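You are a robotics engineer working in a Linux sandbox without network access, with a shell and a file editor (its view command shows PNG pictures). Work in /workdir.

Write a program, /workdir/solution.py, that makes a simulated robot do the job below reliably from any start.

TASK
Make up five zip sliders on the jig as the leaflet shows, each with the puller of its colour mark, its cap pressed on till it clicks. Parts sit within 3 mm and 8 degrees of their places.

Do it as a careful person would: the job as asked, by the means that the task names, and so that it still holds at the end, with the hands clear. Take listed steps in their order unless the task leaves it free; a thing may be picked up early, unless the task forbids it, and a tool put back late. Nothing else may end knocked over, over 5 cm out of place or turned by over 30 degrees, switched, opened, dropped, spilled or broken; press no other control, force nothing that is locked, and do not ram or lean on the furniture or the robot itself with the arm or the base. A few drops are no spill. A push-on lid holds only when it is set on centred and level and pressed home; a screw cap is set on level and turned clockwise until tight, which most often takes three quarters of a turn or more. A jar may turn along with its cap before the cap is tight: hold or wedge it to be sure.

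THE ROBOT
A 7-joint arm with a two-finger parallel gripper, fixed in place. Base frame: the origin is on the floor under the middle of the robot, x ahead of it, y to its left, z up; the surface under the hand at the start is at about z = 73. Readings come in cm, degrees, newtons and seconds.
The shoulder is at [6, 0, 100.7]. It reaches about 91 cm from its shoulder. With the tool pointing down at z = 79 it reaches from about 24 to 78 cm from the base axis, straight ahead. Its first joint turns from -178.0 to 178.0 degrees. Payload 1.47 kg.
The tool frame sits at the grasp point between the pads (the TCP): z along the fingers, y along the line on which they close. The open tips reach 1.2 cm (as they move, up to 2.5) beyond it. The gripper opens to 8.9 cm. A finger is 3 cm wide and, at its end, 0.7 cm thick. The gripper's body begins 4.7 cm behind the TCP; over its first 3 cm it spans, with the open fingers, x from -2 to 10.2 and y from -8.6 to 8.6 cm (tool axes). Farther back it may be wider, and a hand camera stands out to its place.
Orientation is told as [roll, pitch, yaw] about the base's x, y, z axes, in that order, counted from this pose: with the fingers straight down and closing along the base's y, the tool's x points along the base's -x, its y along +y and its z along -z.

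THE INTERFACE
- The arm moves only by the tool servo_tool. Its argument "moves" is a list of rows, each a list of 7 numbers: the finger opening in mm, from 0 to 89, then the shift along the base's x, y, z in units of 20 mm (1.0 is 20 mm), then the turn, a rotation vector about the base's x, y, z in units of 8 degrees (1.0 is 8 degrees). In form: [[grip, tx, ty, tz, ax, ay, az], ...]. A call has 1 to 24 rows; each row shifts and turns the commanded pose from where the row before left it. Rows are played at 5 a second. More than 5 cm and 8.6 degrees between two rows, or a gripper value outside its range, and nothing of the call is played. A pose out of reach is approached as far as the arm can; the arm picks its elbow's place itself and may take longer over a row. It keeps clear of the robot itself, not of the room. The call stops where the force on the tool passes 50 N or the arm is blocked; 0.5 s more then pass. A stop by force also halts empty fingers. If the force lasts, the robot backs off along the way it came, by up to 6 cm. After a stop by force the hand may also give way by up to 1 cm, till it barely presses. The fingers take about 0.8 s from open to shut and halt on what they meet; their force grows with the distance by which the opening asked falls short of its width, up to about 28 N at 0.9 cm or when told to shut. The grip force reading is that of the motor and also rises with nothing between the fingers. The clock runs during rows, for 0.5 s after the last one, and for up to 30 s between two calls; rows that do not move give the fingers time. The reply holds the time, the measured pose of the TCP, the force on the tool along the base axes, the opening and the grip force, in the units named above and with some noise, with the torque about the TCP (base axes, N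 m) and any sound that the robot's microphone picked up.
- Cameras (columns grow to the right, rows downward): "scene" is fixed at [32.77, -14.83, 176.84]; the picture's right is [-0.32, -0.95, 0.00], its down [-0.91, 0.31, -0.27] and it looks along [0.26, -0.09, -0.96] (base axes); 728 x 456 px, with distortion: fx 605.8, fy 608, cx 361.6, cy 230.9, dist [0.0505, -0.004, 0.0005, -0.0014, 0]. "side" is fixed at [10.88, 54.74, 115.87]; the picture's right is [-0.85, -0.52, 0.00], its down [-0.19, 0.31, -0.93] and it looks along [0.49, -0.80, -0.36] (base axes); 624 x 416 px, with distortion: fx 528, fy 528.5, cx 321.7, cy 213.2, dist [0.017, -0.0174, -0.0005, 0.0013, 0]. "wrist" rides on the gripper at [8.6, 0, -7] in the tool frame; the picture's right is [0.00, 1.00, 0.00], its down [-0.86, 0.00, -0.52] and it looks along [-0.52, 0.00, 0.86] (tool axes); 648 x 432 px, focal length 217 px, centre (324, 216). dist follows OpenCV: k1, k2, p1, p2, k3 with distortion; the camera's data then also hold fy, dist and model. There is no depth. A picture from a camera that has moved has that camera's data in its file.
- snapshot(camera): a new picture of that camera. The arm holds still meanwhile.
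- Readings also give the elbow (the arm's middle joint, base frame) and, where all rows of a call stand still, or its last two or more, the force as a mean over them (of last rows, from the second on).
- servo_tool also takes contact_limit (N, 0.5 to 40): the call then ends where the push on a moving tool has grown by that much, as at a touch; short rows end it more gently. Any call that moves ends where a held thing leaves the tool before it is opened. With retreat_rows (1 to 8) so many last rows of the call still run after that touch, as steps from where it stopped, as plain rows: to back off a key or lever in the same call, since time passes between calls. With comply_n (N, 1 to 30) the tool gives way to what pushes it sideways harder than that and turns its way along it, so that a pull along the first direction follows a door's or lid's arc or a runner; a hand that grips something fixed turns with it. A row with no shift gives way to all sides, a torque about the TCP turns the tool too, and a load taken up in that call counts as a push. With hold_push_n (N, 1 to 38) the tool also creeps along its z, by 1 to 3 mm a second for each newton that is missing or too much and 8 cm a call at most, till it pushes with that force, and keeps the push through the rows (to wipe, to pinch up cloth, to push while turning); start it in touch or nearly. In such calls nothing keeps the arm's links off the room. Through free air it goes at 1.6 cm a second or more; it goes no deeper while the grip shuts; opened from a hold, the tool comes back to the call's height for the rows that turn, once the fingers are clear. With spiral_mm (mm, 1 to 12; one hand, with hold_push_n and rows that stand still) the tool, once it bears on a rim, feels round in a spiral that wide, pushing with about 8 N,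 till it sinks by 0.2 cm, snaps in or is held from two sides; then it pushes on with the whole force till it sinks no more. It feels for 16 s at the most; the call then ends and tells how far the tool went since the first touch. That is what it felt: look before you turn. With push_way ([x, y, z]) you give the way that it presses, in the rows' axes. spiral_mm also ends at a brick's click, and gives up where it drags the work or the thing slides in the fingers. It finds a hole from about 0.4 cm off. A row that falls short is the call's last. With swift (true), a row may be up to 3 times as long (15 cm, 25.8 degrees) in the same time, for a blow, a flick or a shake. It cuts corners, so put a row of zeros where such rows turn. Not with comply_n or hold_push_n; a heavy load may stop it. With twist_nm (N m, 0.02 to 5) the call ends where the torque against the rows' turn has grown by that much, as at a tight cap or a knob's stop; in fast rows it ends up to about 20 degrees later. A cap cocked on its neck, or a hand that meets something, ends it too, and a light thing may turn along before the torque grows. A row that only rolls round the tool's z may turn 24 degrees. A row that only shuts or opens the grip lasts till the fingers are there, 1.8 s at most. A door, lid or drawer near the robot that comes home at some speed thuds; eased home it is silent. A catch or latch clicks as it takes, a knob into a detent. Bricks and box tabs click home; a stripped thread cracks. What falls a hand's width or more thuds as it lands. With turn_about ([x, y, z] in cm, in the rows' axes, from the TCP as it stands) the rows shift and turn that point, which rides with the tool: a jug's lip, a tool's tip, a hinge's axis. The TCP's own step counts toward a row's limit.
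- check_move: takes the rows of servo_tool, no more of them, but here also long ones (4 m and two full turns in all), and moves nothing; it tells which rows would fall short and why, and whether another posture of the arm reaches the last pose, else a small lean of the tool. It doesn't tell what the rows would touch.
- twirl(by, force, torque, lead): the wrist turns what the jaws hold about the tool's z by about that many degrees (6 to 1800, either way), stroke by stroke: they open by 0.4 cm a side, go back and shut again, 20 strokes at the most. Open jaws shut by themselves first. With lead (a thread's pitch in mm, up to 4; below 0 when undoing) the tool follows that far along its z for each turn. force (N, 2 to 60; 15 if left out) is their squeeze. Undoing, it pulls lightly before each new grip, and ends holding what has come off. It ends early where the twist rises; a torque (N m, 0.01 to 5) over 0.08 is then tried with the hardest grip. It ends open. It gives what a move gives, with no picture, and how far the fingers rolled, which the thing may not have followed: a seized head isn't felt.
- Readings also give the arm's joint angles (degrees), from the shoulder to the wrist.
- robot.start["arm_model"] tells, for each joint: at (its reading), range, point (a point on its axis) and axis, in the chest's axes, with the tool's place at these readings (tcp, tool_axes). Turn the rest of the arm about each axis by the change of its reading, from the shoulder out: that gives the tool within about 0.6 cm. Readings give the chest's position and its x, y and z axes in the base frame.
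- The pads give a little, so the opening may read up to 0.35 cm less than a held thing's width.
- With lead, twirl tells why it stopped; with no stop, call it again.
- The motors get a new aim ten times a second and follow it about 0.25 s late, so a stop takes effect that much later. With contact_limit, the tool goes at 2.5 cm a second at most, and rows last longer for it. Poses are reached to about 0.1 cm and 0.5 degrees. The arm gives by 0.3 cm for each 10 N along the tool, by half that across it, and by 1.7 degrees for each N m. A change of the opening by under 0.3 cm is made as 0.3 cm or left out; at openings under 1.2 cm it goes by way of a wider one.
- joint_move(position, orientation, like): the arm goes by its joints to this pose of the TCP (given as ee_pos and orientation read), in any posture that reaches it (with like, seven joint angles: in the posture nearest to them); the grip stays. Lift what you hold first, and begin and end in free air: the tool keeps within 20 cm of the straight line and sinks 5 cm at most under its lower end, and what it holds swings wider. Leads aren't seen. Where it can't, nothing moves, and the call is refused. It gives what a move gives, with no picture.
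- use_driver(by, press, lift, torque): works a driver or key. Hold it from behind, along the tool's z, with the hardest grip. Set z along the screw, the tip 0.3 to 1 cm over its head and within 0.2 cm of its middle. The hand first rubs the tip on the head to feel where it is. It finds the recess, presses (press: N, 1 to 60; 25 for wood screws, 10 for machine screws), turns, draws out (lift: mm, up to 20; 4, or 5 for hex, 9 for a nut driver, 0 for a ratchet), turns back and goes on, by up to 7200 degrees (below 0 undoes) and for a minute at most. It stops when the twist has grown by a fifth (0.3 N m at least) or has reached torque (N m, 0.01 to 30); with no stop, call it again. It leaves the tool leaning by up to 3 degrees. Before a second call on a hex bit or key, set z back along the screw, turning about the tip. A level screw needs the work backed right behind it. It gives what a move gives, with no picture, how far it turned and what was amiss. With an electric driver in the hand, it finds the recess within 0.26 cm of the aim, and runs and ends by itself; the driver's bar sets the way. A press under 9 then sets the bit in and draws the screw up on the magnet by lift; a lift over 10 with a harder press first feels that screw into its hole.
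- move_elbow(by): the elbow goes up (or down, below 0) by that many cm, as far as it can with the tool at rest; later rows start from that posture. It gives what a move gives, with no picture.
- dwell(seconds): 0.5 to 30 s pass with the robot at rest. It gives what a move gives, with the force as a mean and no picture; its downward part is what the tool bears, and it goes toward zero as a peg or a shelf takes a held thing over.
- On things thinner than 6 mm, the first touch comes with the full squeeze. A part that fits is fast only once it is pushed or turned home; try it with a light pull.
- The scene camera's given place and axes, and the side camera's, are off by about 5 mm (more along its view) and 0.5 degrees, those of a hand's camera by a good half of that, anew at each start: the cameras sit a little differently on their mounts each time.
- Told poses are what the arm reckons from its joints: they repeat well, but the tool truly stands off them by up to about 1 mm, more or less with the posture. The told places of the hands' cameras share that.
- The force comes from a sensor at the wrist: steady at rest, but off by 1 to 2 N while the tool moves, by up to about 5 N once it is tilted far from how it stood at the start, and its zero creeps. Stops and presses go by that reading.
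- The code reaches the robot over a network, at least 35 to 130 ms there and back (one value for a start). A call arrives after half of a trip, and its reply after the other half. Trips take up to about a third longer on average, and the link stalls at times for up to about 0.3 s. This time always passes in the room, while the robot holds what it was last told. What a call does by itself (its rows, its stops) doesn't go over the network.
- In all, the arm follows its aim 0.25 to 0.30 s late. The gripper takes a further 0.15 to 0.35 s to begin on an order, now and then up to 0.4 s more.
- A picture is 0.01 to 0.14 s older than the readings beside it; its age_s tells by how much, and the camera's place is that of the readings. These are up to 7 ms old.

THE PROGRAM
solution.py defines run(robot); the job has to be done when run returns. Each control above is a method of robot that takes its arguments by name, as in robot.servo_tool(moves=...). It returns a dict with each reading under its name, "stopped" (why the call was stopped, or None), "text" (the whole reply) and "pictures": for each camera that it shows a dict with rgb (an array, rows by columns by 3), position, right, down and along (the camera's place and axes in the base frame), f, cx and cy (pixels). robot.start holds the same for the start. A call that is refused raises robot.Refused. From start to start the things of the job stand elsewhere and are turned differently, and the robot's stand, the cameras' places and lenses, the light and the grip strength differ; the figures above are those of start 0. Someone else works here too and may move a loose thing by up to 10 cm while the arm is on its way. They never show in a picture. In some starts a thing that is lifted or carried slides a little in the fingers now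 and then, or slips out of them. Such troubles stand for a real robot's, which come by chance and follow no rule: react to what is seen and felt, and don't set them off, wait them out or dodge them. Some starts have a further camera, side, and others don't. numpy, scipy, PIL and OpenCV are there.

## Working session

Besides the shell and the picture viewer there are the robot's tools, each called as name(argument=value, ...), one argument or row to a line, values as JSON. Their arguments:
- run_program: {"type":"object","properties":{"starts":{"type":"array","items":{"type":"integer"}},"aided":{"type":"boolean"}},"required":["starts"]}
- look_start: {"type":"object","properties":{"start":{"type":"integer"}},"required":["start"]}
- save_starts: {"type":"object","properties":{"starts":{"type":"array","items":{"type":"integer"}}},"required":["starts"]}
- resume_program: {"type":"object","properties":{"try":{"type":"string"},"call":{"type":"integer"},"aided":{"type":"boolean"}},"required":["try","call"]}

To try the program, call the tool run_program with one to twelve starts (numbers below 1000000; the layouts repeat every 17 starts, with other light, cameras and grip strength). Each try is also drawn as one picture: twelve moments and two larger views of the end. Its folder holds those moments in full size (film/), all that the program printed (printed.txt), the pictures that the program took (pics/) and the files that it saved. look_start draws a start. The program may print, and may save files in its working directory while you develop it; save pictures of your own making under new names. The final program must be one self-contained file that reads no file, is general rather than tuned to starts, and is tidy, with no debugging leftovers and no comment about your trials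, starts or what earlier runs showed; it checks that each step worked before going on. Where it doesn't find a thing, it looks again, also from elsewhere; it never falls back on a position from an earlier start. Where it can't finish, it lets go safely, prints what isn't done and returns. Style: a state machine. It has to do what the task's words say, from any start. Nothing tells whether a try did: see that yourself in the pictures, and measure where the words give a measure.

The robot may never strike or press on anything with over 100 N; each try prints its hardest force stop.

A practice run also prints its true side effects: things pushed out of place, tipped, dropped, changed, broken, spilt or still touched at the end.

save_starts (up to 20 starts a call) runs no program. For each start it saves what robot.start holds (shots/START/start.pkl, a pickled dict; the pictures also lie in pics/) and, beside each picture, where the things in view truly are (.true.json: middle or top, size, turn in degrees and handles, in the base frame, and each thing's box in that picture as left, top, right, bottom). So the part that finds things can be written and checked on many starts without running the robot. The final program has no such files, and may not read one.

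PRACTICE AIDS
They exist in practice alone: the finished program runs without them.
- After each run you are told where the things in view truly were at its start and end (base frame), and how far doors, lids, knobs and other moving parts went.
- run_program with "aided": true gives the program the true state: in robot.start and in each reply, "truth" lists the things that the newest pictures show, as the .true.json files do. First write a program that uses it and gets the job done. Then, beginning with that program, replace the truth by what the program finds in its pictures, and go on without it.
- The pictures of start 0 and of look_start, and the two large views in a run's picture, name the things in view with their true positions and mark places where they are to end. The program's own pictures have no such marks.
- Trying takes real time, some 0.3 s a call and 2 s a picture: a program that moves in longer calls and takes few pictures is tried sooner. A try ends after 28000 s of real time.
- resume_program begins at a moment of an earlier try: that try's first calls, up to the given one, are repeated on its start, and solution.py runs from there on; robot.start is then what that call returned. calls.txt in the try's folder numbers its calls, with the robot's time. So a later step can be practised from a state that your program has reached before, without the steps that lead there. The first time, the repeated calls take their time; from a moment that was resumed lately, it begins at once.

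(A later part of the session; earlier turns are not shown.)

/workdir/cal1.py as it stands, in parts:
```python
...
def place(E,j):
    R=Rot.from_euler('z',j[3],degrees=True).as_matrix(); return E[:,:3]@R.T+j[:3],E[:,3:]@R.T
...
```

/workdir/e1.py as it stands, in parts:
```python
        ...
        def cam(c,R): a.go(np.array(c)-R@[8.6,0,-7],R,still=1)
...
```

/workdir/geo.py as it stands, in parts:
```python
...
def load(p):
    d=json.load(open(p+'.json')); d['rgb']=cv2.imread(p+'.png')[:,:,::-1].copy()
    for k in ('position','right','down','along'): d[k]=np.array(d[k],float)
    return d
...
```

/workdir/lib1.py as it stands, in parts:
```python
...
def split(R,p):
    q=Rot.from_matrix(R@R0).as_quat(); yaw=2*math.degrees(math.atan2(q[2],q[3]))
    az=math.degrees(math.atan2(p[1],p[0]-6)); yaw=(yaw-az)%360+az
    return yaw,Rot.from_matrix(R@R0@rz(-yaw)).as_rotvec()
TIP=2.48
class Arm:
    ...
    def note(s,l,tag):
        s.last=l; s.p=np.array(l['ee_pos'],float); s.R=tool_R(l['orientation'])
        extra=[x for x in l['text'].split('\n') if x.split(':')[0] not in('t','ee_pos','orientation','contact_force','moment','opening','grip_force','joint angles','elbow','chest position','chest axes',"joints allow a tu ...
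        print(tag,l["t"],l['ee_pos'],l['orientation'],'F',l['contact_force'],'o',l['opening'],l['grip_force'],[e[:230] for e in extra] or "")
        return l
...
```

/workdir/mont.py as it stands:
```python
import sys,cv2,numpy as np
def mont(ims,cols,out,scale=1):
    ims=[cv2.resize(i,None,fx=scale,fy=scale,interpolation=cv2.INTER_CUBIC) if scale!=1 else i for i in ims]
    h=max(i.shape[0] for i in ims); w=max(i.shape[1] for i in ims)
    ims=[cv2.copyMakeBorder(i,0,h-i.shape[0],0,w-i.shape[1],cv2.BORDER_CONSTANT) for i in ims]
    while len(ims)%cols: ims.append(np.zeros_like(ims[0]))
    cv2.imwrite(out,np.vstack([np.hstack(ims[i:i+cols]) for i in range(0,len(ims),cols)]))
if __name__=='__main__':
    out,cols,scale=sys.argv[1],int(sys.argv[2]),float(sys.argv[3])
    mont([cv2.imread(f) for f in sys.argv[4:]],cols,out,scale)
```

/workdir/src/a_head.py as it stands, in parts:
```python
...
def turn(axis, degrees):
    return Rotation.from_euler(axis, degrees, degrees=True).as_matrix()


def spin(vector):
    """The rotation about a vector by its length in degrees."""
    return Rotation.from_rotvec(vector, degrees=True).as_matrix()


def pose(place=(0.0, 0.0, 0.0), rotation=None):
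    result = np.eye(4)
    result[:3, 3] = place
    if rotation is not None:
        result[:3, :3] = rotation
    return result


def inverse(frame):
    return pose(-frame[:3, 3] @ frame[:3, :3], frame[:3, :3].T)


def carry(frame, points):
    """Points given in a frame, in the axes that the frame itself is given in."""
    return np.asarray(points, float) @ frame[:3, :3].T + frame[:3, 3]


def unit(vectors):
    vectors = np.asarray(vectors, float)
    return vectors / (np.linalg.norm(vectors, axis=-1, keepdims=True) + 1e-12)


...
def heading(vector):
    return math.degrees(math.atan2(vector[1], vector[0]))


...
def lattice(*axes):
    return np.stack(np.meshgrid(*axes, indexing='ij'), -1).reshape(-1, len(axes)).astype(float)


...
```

View /workdir/v/a.png

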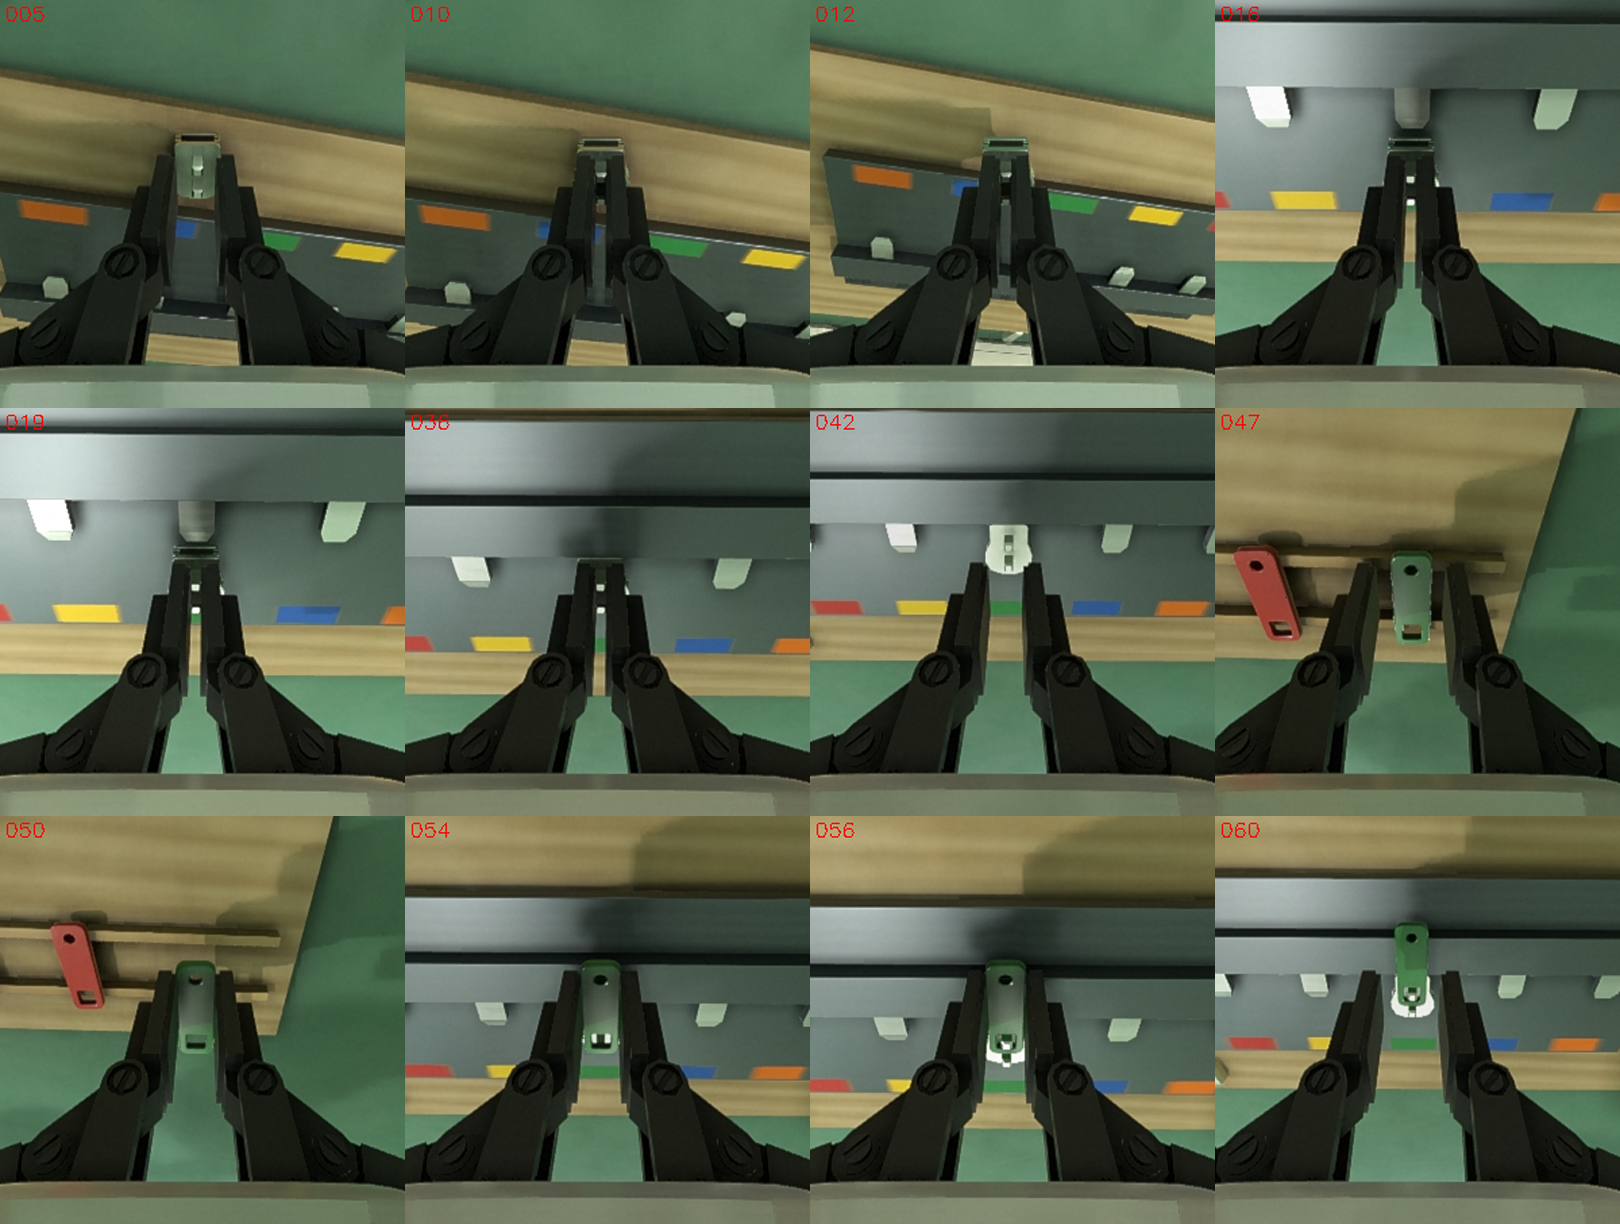

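```bash
cd /workdir && cat > src/c_view.py <<'E'
# ---------------------------------------------------------------- pictures

def tip_length(opening):
    """How far the finger tips reach beyond the TCP; they draw back as they open."""
    return float(np.interp(opening, [2.5, 4.0, 6.0, WIDE_OPEN], [TIP, 2.4, 2.1, 1.2]))


def hand_outline(opening):
    """Convex pieces, in the tool's frame, that cover what the camera sees of the hand."""
    tip, inner = tip_length(opening), opening / 2
    pieces = [lattice([-2.5, 2.6], [-5.5, 5.5], [-3.4, -6.0])]
    for side in (1, -1):
        pieces += [piece * (1, side, 1) for piece in (
            lattice([-PAD_HALF, PAD_HALF], [inner, inner + 0.7], [tip, tip - 1.4]),
            lattice([-PAD_HALF, PAD_HALF], [inner, inner + 1.35], [tip - 1.4, tip - 5.0]),
            np.vstack([lattice([-1.5, 1.7], [inner + 0.4, inner + 2.0], [tip - 3.3]),
                       lattice([-1.5, 1.9], [1.0, 4.0 + 0.3 * inner], [-4.0])]))]
    return pieces


class View:
    """A wrist picture, with the pose and opening of the hand as it was taken."""

    def __init__(self, picture, hand, opening, mount):
        self.rgb = picture['rgb'].astype(np.float32)
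        self.metal = np.minimum(self.rgb[..., 0], self.rgb[..., 2])
        u, _, vt = np.linalg.svd(np.array([picture[k] for k in ('right', 'down', 'along')]).T)
        self.told = pose(picture['position'], u @ vt)
        self.focal = picture['f']
        self.centre = np.array([picture['cx'], picture['cy']]) - 0.5
        self.hand, self.opening = hand, opening
        self.remount(mount)

    def remount(self, mount):
        self.frame = self.told @ mount
        self.eye = self.frame[:3, 3]
        clear = np.zeros(self.metal.shape, np.uint8)
        clear[4:-4, 4:-4] = 1
        for piece in hand_outline(self.opening):
            hull = cv2.convexHull(np.int32(self.project(carry(self.hand, piece)).round()))
            cv2.fillConvexPoly(clear, hull, 0)
        margin = 9 if self.opening > 5 else 1
        self.clear = cv2.erode(clear, np.ones((margin, margin), np.uint8)).astype(np.float32)

    def project(self, points, frame=None):
        frame = self.frame if frame is None else frame
        local = (points - frame[:3, 3]) @ frame[:3, :3]
        return self.centre + self.focal * local[..., :2] / np.maximum(local[..., 2:], 0.5)

    @staticmethod
    def sample(image, pixels):
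        grid = np.float32(pixels).reshape(-1, pixels.shape[-2], 2)
        values = cv2.remap(image, grid, None, cv2.INTER_LINEAR, borderMode=cv2.BORDER_REPLICATE)
        return values.reshape(pixels.shape[:-1] + image.shape[2:])

    def flatten(self, points):
        """The colours at a grid of places, and where these are in view."""
        pixels = self.project(points)
        return self.sample(self.rgb, pixels), self.sample(self.clear, pixels) > 0.99

    def expect(self, shape, place):
        """A shape's edge points in this picture: pixels, leftward normals and two weights.

        The first weight is signed, for edges with a bright side; the second is for plain edges.
        """
        points, rotation = carry(place, shape.points), place[:3, :3]
        pixels = self.project(points)
        step = (self.project(points + 0.01 * shape.along @ rotation.T) - pixels) / 0.01
        normals = unit(step[:, ::-1] * (1, -1))
        rays = unit(points - self.eye)
        seen, bright = [], []
        for face in (shape.left @ rotation.T, shape.right @ rotation.T):
            facing = -(rays * face).sum(1)
            seen.append(np.clip(facing / 0.15, 0, 1))
            bright.append(seen[-1] * np.clip((rays[:, 2] + 2 * facing * face[:, 2]) / 0.3, 0, 1))
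        size = (shape.length * np.linalg.norm(step, axis=1) * self.sample(self.clear, pixels)
                * np.linalg.norm(place[:3, 3] - self.eye) / self.focal)
        return (pixels, normals, size * shape.shiny * (bright[0] - bright[1]),
                size * shape.plain * seen[0] * (1 - 0.6 * seen[1]))

    def edges(self, shape, place, reach):
        """Search across each expected edge, by up to reach pixels, for the real one."""
        pixels, normals, shiny, plain = self.expect(shape, place)
        index = np.flatnonzero(np.maximum(abs(shiny), plain) > 0.01)
        if not len(index):
            return Edges(index, pixels[index], normals[index], *np.zeros((3, 0)))
        pixels, normals, shiny, plain = pixels[index], normals[index], shiny[index], plain[index]
        offsets = np.arange(-reach - 1.5, reach + 1.51, 0.25)
        line = pixels[:, None] + offsets[:, None] * normals[:, None]
        sideways = (normals[:, ::-1] * (1, -1))[:, None]
        colour = sum(self.sample(self.rgb, line + k * sideways) for k in (-1, 0, 1)) / 3
        metal = np.minimum(colour[..., 0], colour[..., 2])
        rise = np.where((abs(shiny) > plain)[:, None],
                        np.sign(shiny)[:, None] * (metal[:, 6:] - metal[:, :-6]),
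                        np.linalg.norm(colour[:, 6:] - colour[:, :-6], axis=2) / 1.5)
        offsets, rows = offsets[3:-3], np.arange(len(index))
        best = np.argmax(rise * np.exp(-0.5 * (offsets / reach) ** 2), 1)
        peak = np.maximum(rise[rows, best], 0)
        mass = np.maximum(rise - 0.6 * peak[:, None], 0) * (abs(offsets - offsets[best, None]) <= 1.5)
        shift = (mass * offsets).sum(1) / (mass.sum(1) + 1e-6)
        strength = peak ** 2 / (peak ** 2 + (6 + 0.06 * metal.mean(1)) ** 2)
        return Edges(index, pixels + shift[:, None] * normals, normals, shift, strength,
                     np.maximum(abs(shiny), plain))


@dataclass
class Edges:
    index: np.ndarray
    pixels: np.ndarray
    normals: np.ndarray
    shift: np.ndarray
    strength: np.ndarray
    weight: np.ndarray


# ---------------------------------------------------------------- fitting shapes to pictures

LEVEL = (1, 1, 0, 0, 0, 10)
LEVEL_ANY_HEIGHT = (1, 1, 1, 0, 0, 10)
ANY_POSE = (1, 1, 1, 10, 10, 10)


def nudged(place, change, axes):
    """A pose shifted and turned about its own origin, along the given axes."""
    return pose(place[:3, 3] + axes @ change[:3], spin(axes @ change[3:6]) @ place[:3, :3])


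def refine(shape, place, views, freedom, reaches=(4, 3, 2, 2), axes=np.eye(3), mount=None):
    """Pull a shape onto the edges in the pictures; freedom scales each shift and turn.

    Given a mount, the camera's place on the hand is fitted too, and both are returned.
    """
    scale = np.r_[freedom, (0.5, 0.5, 0.5, 0.7, 0.7, 0.7) if mount is not None else np.zeros(6)]
    free = np.flatnonzero(scale)
    state = np.zeros(12)

    def unpack(values):
        values = values * scale
        return (nudged(place, values[:6], axes),
                None if mount is None else nudged(mount, values[6:], np.eye(3)))

    def misses(values):
        at, camera = unpack(values)
        points = carry(at, shape.points)
        return np.concatenate([
            ((view.project(points[e.index], None if camera is None else view.told @ camera)
              - e.pixels) * e.normals).sum(1) for view, e in zip(views, found)])

    for reach in reaches:
        found = [view.edges(shape, unpack(state)[0], reach) for view in views]
        weight = 8 * np.concatenate([e.weight * e.strength for e in found])
        miss = misses(state)
        slope = np.stack([(misses(state + 1e-3 * np.eye(12)[k]) - miss) / 1e-3 for k in free], 1)
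        step = np.zeros(len(free))
        for _ in range(4):
            trust = weight / (1 + ((miss + slope @ step) / (0.3 * reach)) ** 2)
            step = -np.linalg.solve(slope.T * trust @ slope + np.eye(len(free)),
                                    slope.T * trust @ miss + state[free])
        state[free] += step
        if mount is not None:
            for view in views:
                view.remount(unpack(state)[1])
    return unpack(state)[0] if mount is None else unpack(state)


def support(shape, place, views):
    """How much of a shape's edge length the pictures show, and how much they should."""
    found = [view.edges(shape, place, 2) for view in views]
    shown = sum((e.weight * e.strength / (1 + (e.shift / 1.2) ** 2)).sum() for e in found)
    return shown / len(views), sum(e.weight.sum() for e in found) / len(views) + 1e-6


def match(shape, place, views):
    shown, expected = support(shape, place, views)
    return shown / expected


def merit(shape, place, views):
    shown, expected = support(shape, place, views)
    return shown - 0.4 * expected


E
cat > build.sh <<'E'
#!/bin/bash
cd /workdir; cat src/[a-z]_*.py > sol.py
E
chmod +x build.sh; ./build.sh
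cat > off.py <<'E'
import pickle,glob,numpy as np,cv2
import sol as S
from scipy.spatial.transform import Rotation as Rot
from mont import mont
np.set_printoptions(precision=2,suppress=True,linewidth=170)
RUNS=sorted([r[5:] for r in glob.glob('runs/00[78]_start*')],key=lambda r:int(r.split('start')[1]))
def toolpose(p,o): return S.pose(p,Rot.from_euler('xyz',o,degrees=True).as_matrix()@np.diag([-1.,1,-1]))
def data(run,mount=np.eye(4),only=None):
    d=pickle.load(open(f'runs/{run}/data.pkl','rb')); out={'J':d['J'],'touch':d['touch'],'parts':[]}
    for tag,pic,p,o in d['log']:
        if only and (tag if isinstance(tag,str) else 'part') not in only: continue
        v=S.View(pic,toolpose(p,o),8.87,mount)
        if isinstance(tag,str): out.setdefault(tag,[]).append(v)
        elif tag[1]['name'] not in('zip slider','slider cap'): continue
        elif out['parts'] and out['parts'][-1][0]==tag[1]: out['parts'][-1][1].append(v)
        else: out['parts'].append((tag[1],[v]))
    return out
def overlay(v,shape,place,half=45,z=3,txt='',gam=.75):
    u=v.project(place[:3,3]+place[:3,2]*.6); x0,y0=np.int32(u)-half
    im=cv2.getRectSubPix(np.uint8(255*(v.rgb[:,:,::-1]/255)**gam),(2*half+1,2*half+1),(float(x0+half),float(y0+half)))
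    im=cv2.resize(im,None,fx=z,fy=z,interpolation=cv2.INTER_CUBIC)
    px,n,sh,pl=v.expect(shape,place)
    for p,a,b in zip(px,sh,pl):
        if max(abs(a),b)>.03: cv2.circle(im,tuple(np.int32(((p-(x0,y0)+.5)*z-.5)*8)),8,(0,0,255) if abs(a)>b else (255,0,255),-1,cv2.LINE_AA,3)
    cv2.putText(im,txt,(2,12),0,.42,(0,255,255)); return im
E
cat > t3.py <<'E'
from off import *
import time
M={}
for r in RUNS:
    d=data(r,only=('cal','first','survey')); V=d['cal']
    j=S.pose(d['J']); j[2,3]=d['touch'][2]-S.TIP; t=time.time()
    j=S.refine(S.JIG,j,V[:1],S.LEVEL,(14,10,8,6,4))
    j1,m=S.refine(S.JIG,j,V,(1,1,1,0,0,10),(14,12,10,8,6,4,3,2,2),mount=np.eye(4))
    j2,m2=S.refine(S.JIG,j,V,S.LEVEL,(3,2,2),mount=m) if 0 else (j1,m)
    v=V[0]; cam=S.inverse(v.hand)@v.told; camt=S.inverse(v.hand)@v.frame
    print(r[9:],'jig',j1[:3,3],round(S.heading(j1[:3,0]),2),'touch',round(d['touch'][2]-S.TIP,2),'mount',m[:3,3],Rot.from_matrix(m[:3,:3]).as_rotvec(degrees=True),'told',cam[:3,3],round(v.focal,1),'match',np.array([S.match(S.JIG,j1,[v]) for v in V]),round(time.time()-t,2))
    M[r]=(j1,m)
pickle.dump(M,open('mounts.pkl','wb'))
ims=[]
for v in V[:2]:
    im=np.uint8(v.rgb[:,:,::-1]); im[v.clear<.5]=im[v.clear<.5]//2+(0,0,90); ims.append(im)
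mont(ims,2,'v/a.png',1.2)
E
python t3.py
```

```text
1 jig [64.35  2.57 74.82] -0.29 touch 74.79 mount [ 0.39 -0.17 -0.17] [ 0.23 -0.33  0.42] told [ 8.61  0.03 -7.01] 216.7 match [0.77 0.78 0.78 0.78] 0.13
2 jig [ 59.3  -12.51  75.07] -0.06 touch 74.76 mount [-0.01 -0.03 -0.54] [0.21 0.1  0.02] told [ 8.62  0.03 -6.97] 216.7 match [0.8  0.82 0.8  0.8 ] 0.13
3 jig [59.35 -7.51 74.52] 0.32 touch 74.71 mount [-0.05 -0.02  0.42] [-0.22 -0.18 -0.31] told [ 8.62  0.02 -6.99] 216.7 match [0.8  0.75 0.77 0.76] 0.13
4 jig [ 59.3  -12.49  75.37] -0.33 touch 74.73 mount [ 0.26 -0.02 -0.2 ] [-0.15 -0.44  0.47] told [ 8.64  0.   -7.01] 216.7 match [0.79 0.82 0.77 0.81] 0.13
6 jig [ 59.36 -12.46  75.83] -0.47 touch 74.76 mount [ 0.    0.48 -0.45] [-0.46 -0.02  0.22] told [ 8.61 -0.01 -6.98] 216.7 match [0.8  0.79 0.77 0.77] 0.12
7 jig [ 59.36 -22.51  74.74] 0.02 touch 74.76 mount [0.15 0.15 0.22] [ 0.13  0.29 -0.18] told [ 8.66  0.02 -6.99] 216.7 match [0.72 0.71 0.73 0.75] 0.13
8 jig [ 59.33 -12.47  74.04] 0.16 touch 74.75 mount [-0.08 -0.3   0.5 ] [-0.28  0.04 -0.5 ] told [ 8.66  0.04 -7.  ] 216.7 match [0.77 0.78 0.76 0.79] 0.12
9 jig [ 59.29 -12.47  74.64] 0.26 touch 74.7 mount [-0.14 -0.18 -0.19] [0.14 0.2  0.07] told [ 8.62  0.03 -7.03] 216.7 match [0.78 0.81 0.77 0.79] 0.11
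10 jig [59.28 -2.46 74.43] 0.28 touch 74.72 mount [ 0.23 -0.4  -0.53] [ 0.24  0.16 -0.21] told [ 8.64 -0.03 -7.  ] 216.7 match [0.74 0.78 0.77 0.74] 0.11
11 jig [ 59.36 -12.59  75.49] 0.08 touch 74.79 mount [0.11 0.59 0.02] [-0.11 -0.03 -0.19] told [ 8.65  0.01 -7.01] 216.7 match [0.77 0.75 0.72 0.76] 0.11
12 jig [ 64.38 -12.41  74.43] 0.4 touch 74.75 mount [ 0.39 -0.31  0.16] [-0.11 -0.06 -0.12] told [ 8.63  0.01 -6.98] 216.7 match [0.7  0.73 0.73 0.72] 0.11
13 jig [ 59.33 -12.45  74.07] 0.18 touch 74.75 mount [-0.03 -0.29 -0.13] [-0.34  0.19  0.32] told [ 8.61  0.05 -6.97] 216.7 match [0.75 0.8  0.79 0.76] 0.1
14 jig [ 59.27 -12.49  75.43] 0.05 touch 74.74 mount [0.04 0.43 0.02] [-0.05  0.33 -0.18] told [ 8.6   0.03 -6.98] 216.7 match [0.76 0.79 0.74 0.79] 0.12
15 jig [64.37 -2.45 74.29] 0.05 touch 74.78 mount [-0.19 -0.55 -0.17] [-0.09 -0.03 -0.23] told [ 8.63 -0.   -6.98] 216.7 match [0.72 0.76 0.75 0.76] 0.12
16 jig [ 59.35 -22.51  74.93] -0.15 touch 74.75 mount [ 0.37  0.17 -0.1 ] [-0.   -0.29  0.39] told [ 8.64  0.01 -6.96] 216.7 match [0.78 0.78 0.77 0.8 ] 0.12
```

View /workdir/v/a.png

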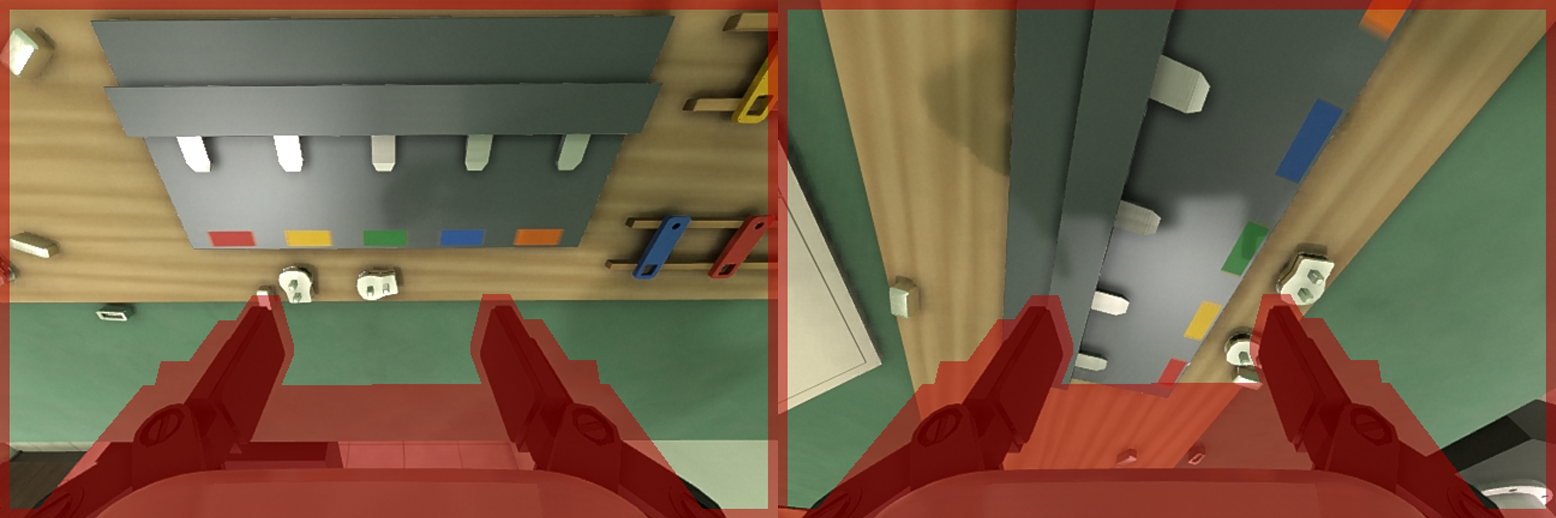

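```bash
cd /workdir && sed -i 's/pieces = \[lattice(\[-2.5, 2.6\], \[-5.5, 5.5\], \[-3.4, -6.0\])\]/pieces = [lattice([-2.5, 2.5], [-5.5, 5.5], [-4.6, -6.0])]/' src/c_view.py && ./build.sh && cat > t3.py <<'E'
from off import *
import time
M={};ims=[]
for r in RUNS:
    d=data(r,only=('cal','first','survey','pul')); V=d['cal']
    j=S.pose(d['J']); j[2,3]=d['touch'][2]-S.TIP; t=time.time()
    j=S.refine(S.JIG,j,V[:1],S.LEVEL,(14,10,8,6,4))
    j1,m=S.refine(S.JIG,j,V,S.LEVEL,(14,12,10,8,6,4,3,2,2),mount=np.eye(4))
    out=[]
    for W in (V,V+d['survey']):
        j1,m=S.refine(S.JIG,j1,W,S.LEVEL,(5,4,3,2,2),mount=m)
        v=d['pul'][0]; v.remount(m)
        sc=40; g=S.lattice([1.5],np.arange(-7,7,1/sc),np.arange(2.5,-1,-1/sc)).reshape(14*sc,-1,3).transpose(1,0,2)
        im,_=v.flatten(S.carry(v.hand,g)); gy=im.max(2)
        res=[]
        for sg in(1,-1):
            col=(abs(g[0,:,1]-sg*4.75)<.12); pr=gy[:,col].mean(1); dd=pr[:-4]-pr[4:]; k=dd.argmax(); w=np.maximum(dd-.5*dd[k],0)*(abs(np.arange(len(dd))-k)<6); z=(w*g[2:-2,0,2]).sum()/w.sum()
            row=(abs(g[:,0,2]-(z-.5))<.25); pr=gy[row].mean(0); dd=sg*(pr[4:]-pr[:-4])*(abs(g[0,2:-2,1]-sg*5.2)<.5); k=dd.argmax(); w=np.maximum(dd-.5*dd[k],0)*(abs(np.arange(len(dd))-k)<6); y=(w*g[0,2:-2,1]).sum()/w.sum()
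            res.append((y,z))
        res=np.array(res); out.append('yaw %5.2f ymid %5.2f half %5.2f z %5.2f dz %5.2f'%(S.heading(j1[:3,0]),res[:,0].mean(),(res[0,0]-res[1,0])/2,res[:,1].mean(),res[0,1]-res[1,1]))
    ims.append(np.uint8(im[:,:,::-1]))
    print(r[9:].ljust(2),j1[:3,3],' | '.join(out),m[:3,3])
    M[r]=(j1,m)
pickle.dump(M,open('mounts.pkl','wb'))
mont(ims[:6],2,'v/a.png',1.2)
E
python t3.py
```

```text
1  [64.34  2.59 74.79] yaw -0.32 ymid -0.08 half  5.21 z  1.00 dz -0.09 | yaw  0.08 ymid -0.04 half  5.19 z  0.99 dz -0.02 [ 0.36 -0.16 -0.13]
2  [ 59.3  -12.51  74.76] yaw -0.08 ymid -0.05 half  5.21 z  0.94 dz -0.00 | yaw -0.06 ymid -0.05 half  5.19 z  0.93 dz -0.00 [-0.02 -0.15 -0.25]
3  [59.35 -7.52 74.71] yaw  0.35 ymid -0.02 half  5.25 z  1.04 dz  0.07 | yaw -0.01 ymid -0.05 half  5.24 z  1.04 dz  0.01 [-0.01  0.1   0.27]
4  [ 59.29 -12.48  74.73] yaw -0.38 ymid -0.07 half  5.24 z  1.00 dz -0.05 | yaw -0.08 ymid -0.03 half  5.22 z  0.99 dz  0.00 [ 0.24 -0.32  0.37]
6  [ 59.35 -12.43  74.76] yaw -0.54 ymid -0.11 half  5.25 z  1.03 dz -0.05 | yaw  0.02 ymid -0.05 half  5.22 z  1.01 dz  0.03 [-0.04 -0.02  0.5 ]
7  [ 59.36 -22.52  74.76] yaw  0.03 ymid -0.02 half  5.22 z  0.97 dz  0.00 | yaw -0.08 ymid -0.03 half  5.21 z  0.97 dz -0.02 [0.16 0.17 0.21]
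8  [ 59.33 -12.48  74.75] yaw  0.22 ymid -0.00 half  5.24 z  1.03 dz  0.04 | yaw  0.02 ymid -0.02 half  5.22 z  1.02 dz  0.01 [-0.06  0.1  -0.09]
9  [ 59.3  -12.47  74.7 ] yaw  0.27 ymid -0.02 half  5.23 z  1.03 dz  0.06 | yaw  0.03 ymid -0.04 half  5.22 z  1.03 dz  0.03 [-0.11 -0.14 -0.23]
10 [59.28 -2.47 74.72] yaw  0.33 ymid  0.01 half  5.19 z  0.96 dz  0.04 | yaw -0.06 ymid -0.03 half  5.17 z  0.96 dz -0.03 [ 0.26 -0.21 -0.75]
11 [ 59.36 -12.6   74.79] yaw  0.10 ymid  0.10 half  5.27 z  1.11 dz  0.02 | yaw -0.13 ymid  0.07 half  5.26 z  1.11 dz -0.02 [0.11 0.26 0.64]
12 [ 64.38 -12.42  74.75] yaw  0.40 ymid -0.03 half  5.25 z  1.07 dz  0.03 | yaw  0.08 ymid -0.06 half  5.24 z  1.07 dz -0.02 [ 0.42 -0.12 -0.08]
13 [ 59.32 -12.46  74.75] yaw  0.26 ymid  0.03 half  5.23 z  0.97 dz  0.03 | yaw  0.08 ymid  0.02 half  5.22 z  0.97 dz -0.00 [-0.03  0.09 -0.7 ]
14 [ 59.27 -12.49  74.74] yaw  0.08 ymid -0.00 half  5.22 z  0.98 dz  0.01 | yaw  0.00 ymid -0.01 half  5.20 z  0.98 dz -0.00 [0.05 0.1  0.63]
15 [64.36 -2.44 74.78] yaw  0.08 ymid -0.02 half  5.24 z  1.00 dz  0.00 | yaw -0.02 ymid -0.03 half  5.22 z  0.99 dz -0.01 [-0.17 -0.25 -0.56]
16 [ 59.35 -22.51  74.75] yaw -0.15 ymid -0.04 half  5.23 z  1.02 dz -0.02 | yaw -0.01 ymid -0.02 half  5.21 z  1.01 dz  0.00 [0.35 0.11 0.08]
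```

```bash
cd /workdir && cat > src/d_find.py <<'E'
# ---------------------------------------------------------------- finding things

def plan_grid(frame, half_x, half_y, scale):
    """Places on a frame's xy plane, scale to the cm: rows run along x and columns along y."""
    xs, ys = (np.arange(-half, half, 1 / scale) for half in (half_x, half_y))
    return carry(frame, lattice(xs, ys, [0])).reshape(len(xs), len(ys), 3)


def disc(diameter):
    size = int(diameter) | 1
    return cv2.getStructuringElement(cv2.MORPH_ELLIPSE, (size, size))


def chroma(rgb):
    """Colour without brightness: red against green, and yellow against blue."""
    red, green, blue = np.moveaxis(np.log(rgb + 12), -1, 0)
    return np.stack([(red - green) * 0.87, (red + green) / 2 - blue], -1)


def woodiness(rgb):
    return np.clip(np.log((rgb[..., 0] + 12) / (rgb[..., 2] + 12)) / 0.4, 0, 1)


def blobs(mask, least):
    count, labels, stats, _ = cv2.connectedComponentsWithStats(np.uint8(mask))
    return [labels == k for k in range(1, count) if stats[k, cv2.CC_STAT_AREA] >= least]


def long_axis(points):
    """The frame of the smallest rectangle round some places, with x along its longer side."""
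    (x, y), (a, b), degrees = cv2.minAreaRect(np.float32(points[:, :2]))
    return pose((x, y, points[0, 2]), turn('z', degrees + (90 if b > a else 0))), max(a, b), min(a, b)


def find_jig(view):
    """The jig, as a grey plate amid wood that has the marks and tongues; None if not seen."""
    scale = 3
    grid = plan_grid(pose((58, 0, TABLE_Z + BOARD_HEIGHT + PLATE_HEIGHT)), 42, 66, scale)
    rgb, seen = view.flatten(grid)
    wood = np.float32(np.where(seen, woodiness(rgb), 0.5))
    patch, guesses = plan_grid(pose(), 19, 19, scale), []
    for yaw in range(-90, 90, 3):
        beyond = (abs(patch @ turn('z', yaw))[..., :2] - PLATE_HALF).max(-1)
        plate, rim = beyond < 0, (beyond >= 0) & (beyond < 3)
        _, score, _, (column, row) = cv2.minMaxLoc(
            cv2.filter2D(wood, -1, np.float32(rim / rim.sum() - plate / plate.sum())))
        guesses.append((score, yaw, row, column))
    _, yaw, row, column = max(guesses)
    fits = [refine(JIG, pose(grid[row, column], turn('z', yaw + half_turn)), [view],
                   LEVEL_ANY_HEIGHT, (6, 5, 4, 3, 2, 2)) for half_turn in (0, 180)]
    best = max(fits, key=lambda fit: match(JIG, fit, [view]))
    return best if match(JIG, best, [view]) > 0.45 else None


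def find_board(views, jig):
    grid = plan_grid(jig @ pose((0, 0, -PLATE_HEIGHT)), 26, 60, 3)
    flat = [view.flatten(grid) for view in views]
    wood = sum(woodiness(rgb) * seen for rgb, seen in flat) > 0.6 * sum(seen for _, seen in flat)
    wood = cv2.morphologyEx(np.uint8(wood), cv2.MORPH_OPEN, np.ones((7, 7), np.uint8))
    near_jig = np.linalg.norm(grid - jig[:3, 3], axis=-1) < 20
    frame = long_axis(grid[max(blobs(wood, 1), key=lambda blob: (blob & near_jig).sum())])[0]
    frame = frame @ pose(rotation=turn('z', 90 if frame[:3, 1] @ jig[:3, 0] > 0 else -90))
    return refine(BOARD, frame, views, LEVEL, (8, 6, 4, 3, 2))


def find_leaflet(view, board):
    """The middle of the leaflet's foot, with x pointing away from the board; None if not seen."""
    grid = plan_grid(board @ pose((24, 0, -BOARD_HEIGHT)), 11, 45, 4)
    rgb, seen = view.flatten(grid)
    metal = np.minimum(rgb[..., 0], rgb[..., 2])
    paper = np.uint8(seen & (metal > 1.45 * np.median(metal[2:8][seen[2:8]])))
    paper = cv2.morphologyEx(paper, cv2.MORPH_CLOSE, disc(3))
    sheets = blobs(cv2.morphologyEx(paper, cv2.MORPH_OPEN, np.ones((9, 15), np.uint8)), 1500)
    if not sheets:
        return None
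    places = grid[max(sheets, key=np.sum)]
    hull = places[cv2.convexHull(np.float32(places[:, :2]), returnPoints=False)[:, 0]]
    a, b = max(zip(hull, np.roll(hull, -1, 0)), key=lambda side: (side[0] - side[1]) @ board[:3, 1])
    inward = unit(np.cross(a - b, UP))
    foot = places[(places - a) @ inward < 1.0]
    sideways = (foot - a) @ np.cross(UP, inward)
    middle = a + np.cross(UP, inward) * (sideways.min() + sideways.max()) / 2
    return pose(middle, turn('z', heading(inward)))


E
./build.sh; cat > t4.py <<'E'
from off import *
import time
M=pickle.load(open('mounts.pkl','rb')); B={}; ims=[]
for r in RUNS:
    j,m=M[r]; d=data(r,only=('first','survey')); t=time.time()
    j0=S.find_jig(d['first'][0]); mt=S.match(S.JIG,j0,d['first'])
    V=d['first']+d['survey']
    for v in V: v.remount(m)
    b=S.find_board(V,j); l=S.find_leaflet(V[0],b)
    print(r[9:].ljust(2),j0[:3,3]-j[:3,3],round(S.heading(j0[:3,0]),1),round(mt,2),'board',b[:3,3]-j[:3,3],round(S.heading(b[:3,0]),2),round(S.match(S.BOARD,b,V),2),'leaf',l[:3,3]-j[:3,3],round(S.heading(l[:3,0]),1),round(time.time()-t,2))
    B[r]=(j,m,b,l)
    if r[9:] in('2','8','10'):
        g=S.plan_grid(b@S.pose((0,0,.8)),22,46,8)
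        for v in V[1:]:
            rgb,seen=v.flatten(g); rgb=cv2.GaussianBlur(rgb,(0,0),1)
            f=np.log(np.minimum(rgb[...,0],rgb[...,2])+12); th=cv2.morphologyEx(f,cv2.MORPH_TOPHAT,S.disc(29))
            s=-np.log((rgb.max(2)+12)/(rgb.min(2)+12)); ts=cv2.morphologyEx(s,cv2.MORPH_TOPHAT,S.disc(29))
            ims.append(np.uint8(np.clip(np.stack([ts*600,th*300,th*300],-1)*seen[...,None],0,255))[::-1,::-1])
pickle.dump(B,open('bench.pkl','wb'))
mont(ims,3,'v/a.png',.75)
E
python t4.py
```

```text
1  [-0.31  0.34 -0.29] 0.1 0.79 board [ 0.7   0.04 -0.8 ] 0.09 0.88 leaf [18.01 -3.03 -1.7 ] -2.7 0.45
2  [-0.36  0.05 -0.38] -0.1 0.85 board [ 0.68  0.   -0.8 ] -0.02 0.92 leaf [18.08 -4.54 -1.7 ] 2.3 0.42
3  [ 0.2  -0.28  0.19] -0.0 0.79 board [ 0.67  0.02 -0.8 ] -0.03 0.91 leaf [17.97  1.74 -1.7 ] 1.8 0.47
4  [-0.2   0.04  0.34] 0.1 0.81 board [ 0.67  0.02 -0.8 ] -0.03 0.91 leaf [18.61  7.41 -1.7 ] -1.6 0.45
6  [0.19 0.06 0.36] -0.2 0.82 board [ 0.7   0.02 -0.8 ] 0.05 0.88 leaf [18.19 -2.33 -1.7 ] -0.6 0.43
7  [ 0.03  0.24 -0.1 ] -0.2 0.73 board [ 0.69  0.04 -0.8 ] -0.03 0.86 leaf [18.19  2.28 -1.7 ] -0.0 0.46
8  [ 0.18 -0.14 -0.2 ] -0.4 0.79 board [ 0.68  0.03 -0.8 ] 0.04 0.89 leaf [17.43  0.91 -1.7 ] 0.0 0.46
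9  [-0.23 -0.11 -0.36] 0.2 0.81 board [ 0.68 -0.01 -0.8 ] 0.03 0.89 leaf [18.5   3.48 -1.7 ] 2.1 0.42
10 [-0.52  0.28 -0.9 ] -0.1 0.8 board [ 0.66  0.01 -0.8 ] -0.02 0.88 leaf [17.2  -4.04 -1.7 ] 2.7 0.47
11 [0.32 0.07 0.48] -0.1 0.76 board [ 0.69  0.04 -0.8 ] -0.08 0.87 leaf [17.2  -1.85 -1.7 ] -1.0 0.45
12 [-0.05  0.24 -0.13] 0.2 0.74 board [ 0.7   0.02 -0.8 ] 0.09 0.84 leaf [18.47  2.88 -1.7 ] 3.1 0.41
13 [ 0.27  0.11 -0.87] 0.4 0.8 board [ 0.68  0.04 -0.8 ] 0.11 0.9 leaf [17.8  -3.67 -1.7 ] -0.5 0.45
14 [0.08 0.17 0.42] -0.2 0.79 board [ 0.67  0.   -0.8 ] 0.02 0.91 leaf [17.92 -0.36 -1.7 ] 0.0 0.45
15 [-0.33 -0.23 -0.66] -0.2 0.8 board [ 0.69  0.03 -0.8 ] 0.03 0.88 leaf [17.52  7.44 -1.7 ] -3.5 0.43
16 [0.17 0.23 0.02] 0.2 0.81 board [ 0.68  0.01 -0.8 ] 0.03 0.92 leaf [17.94 -2.05 -1.7 ] 4.6 0.42
```

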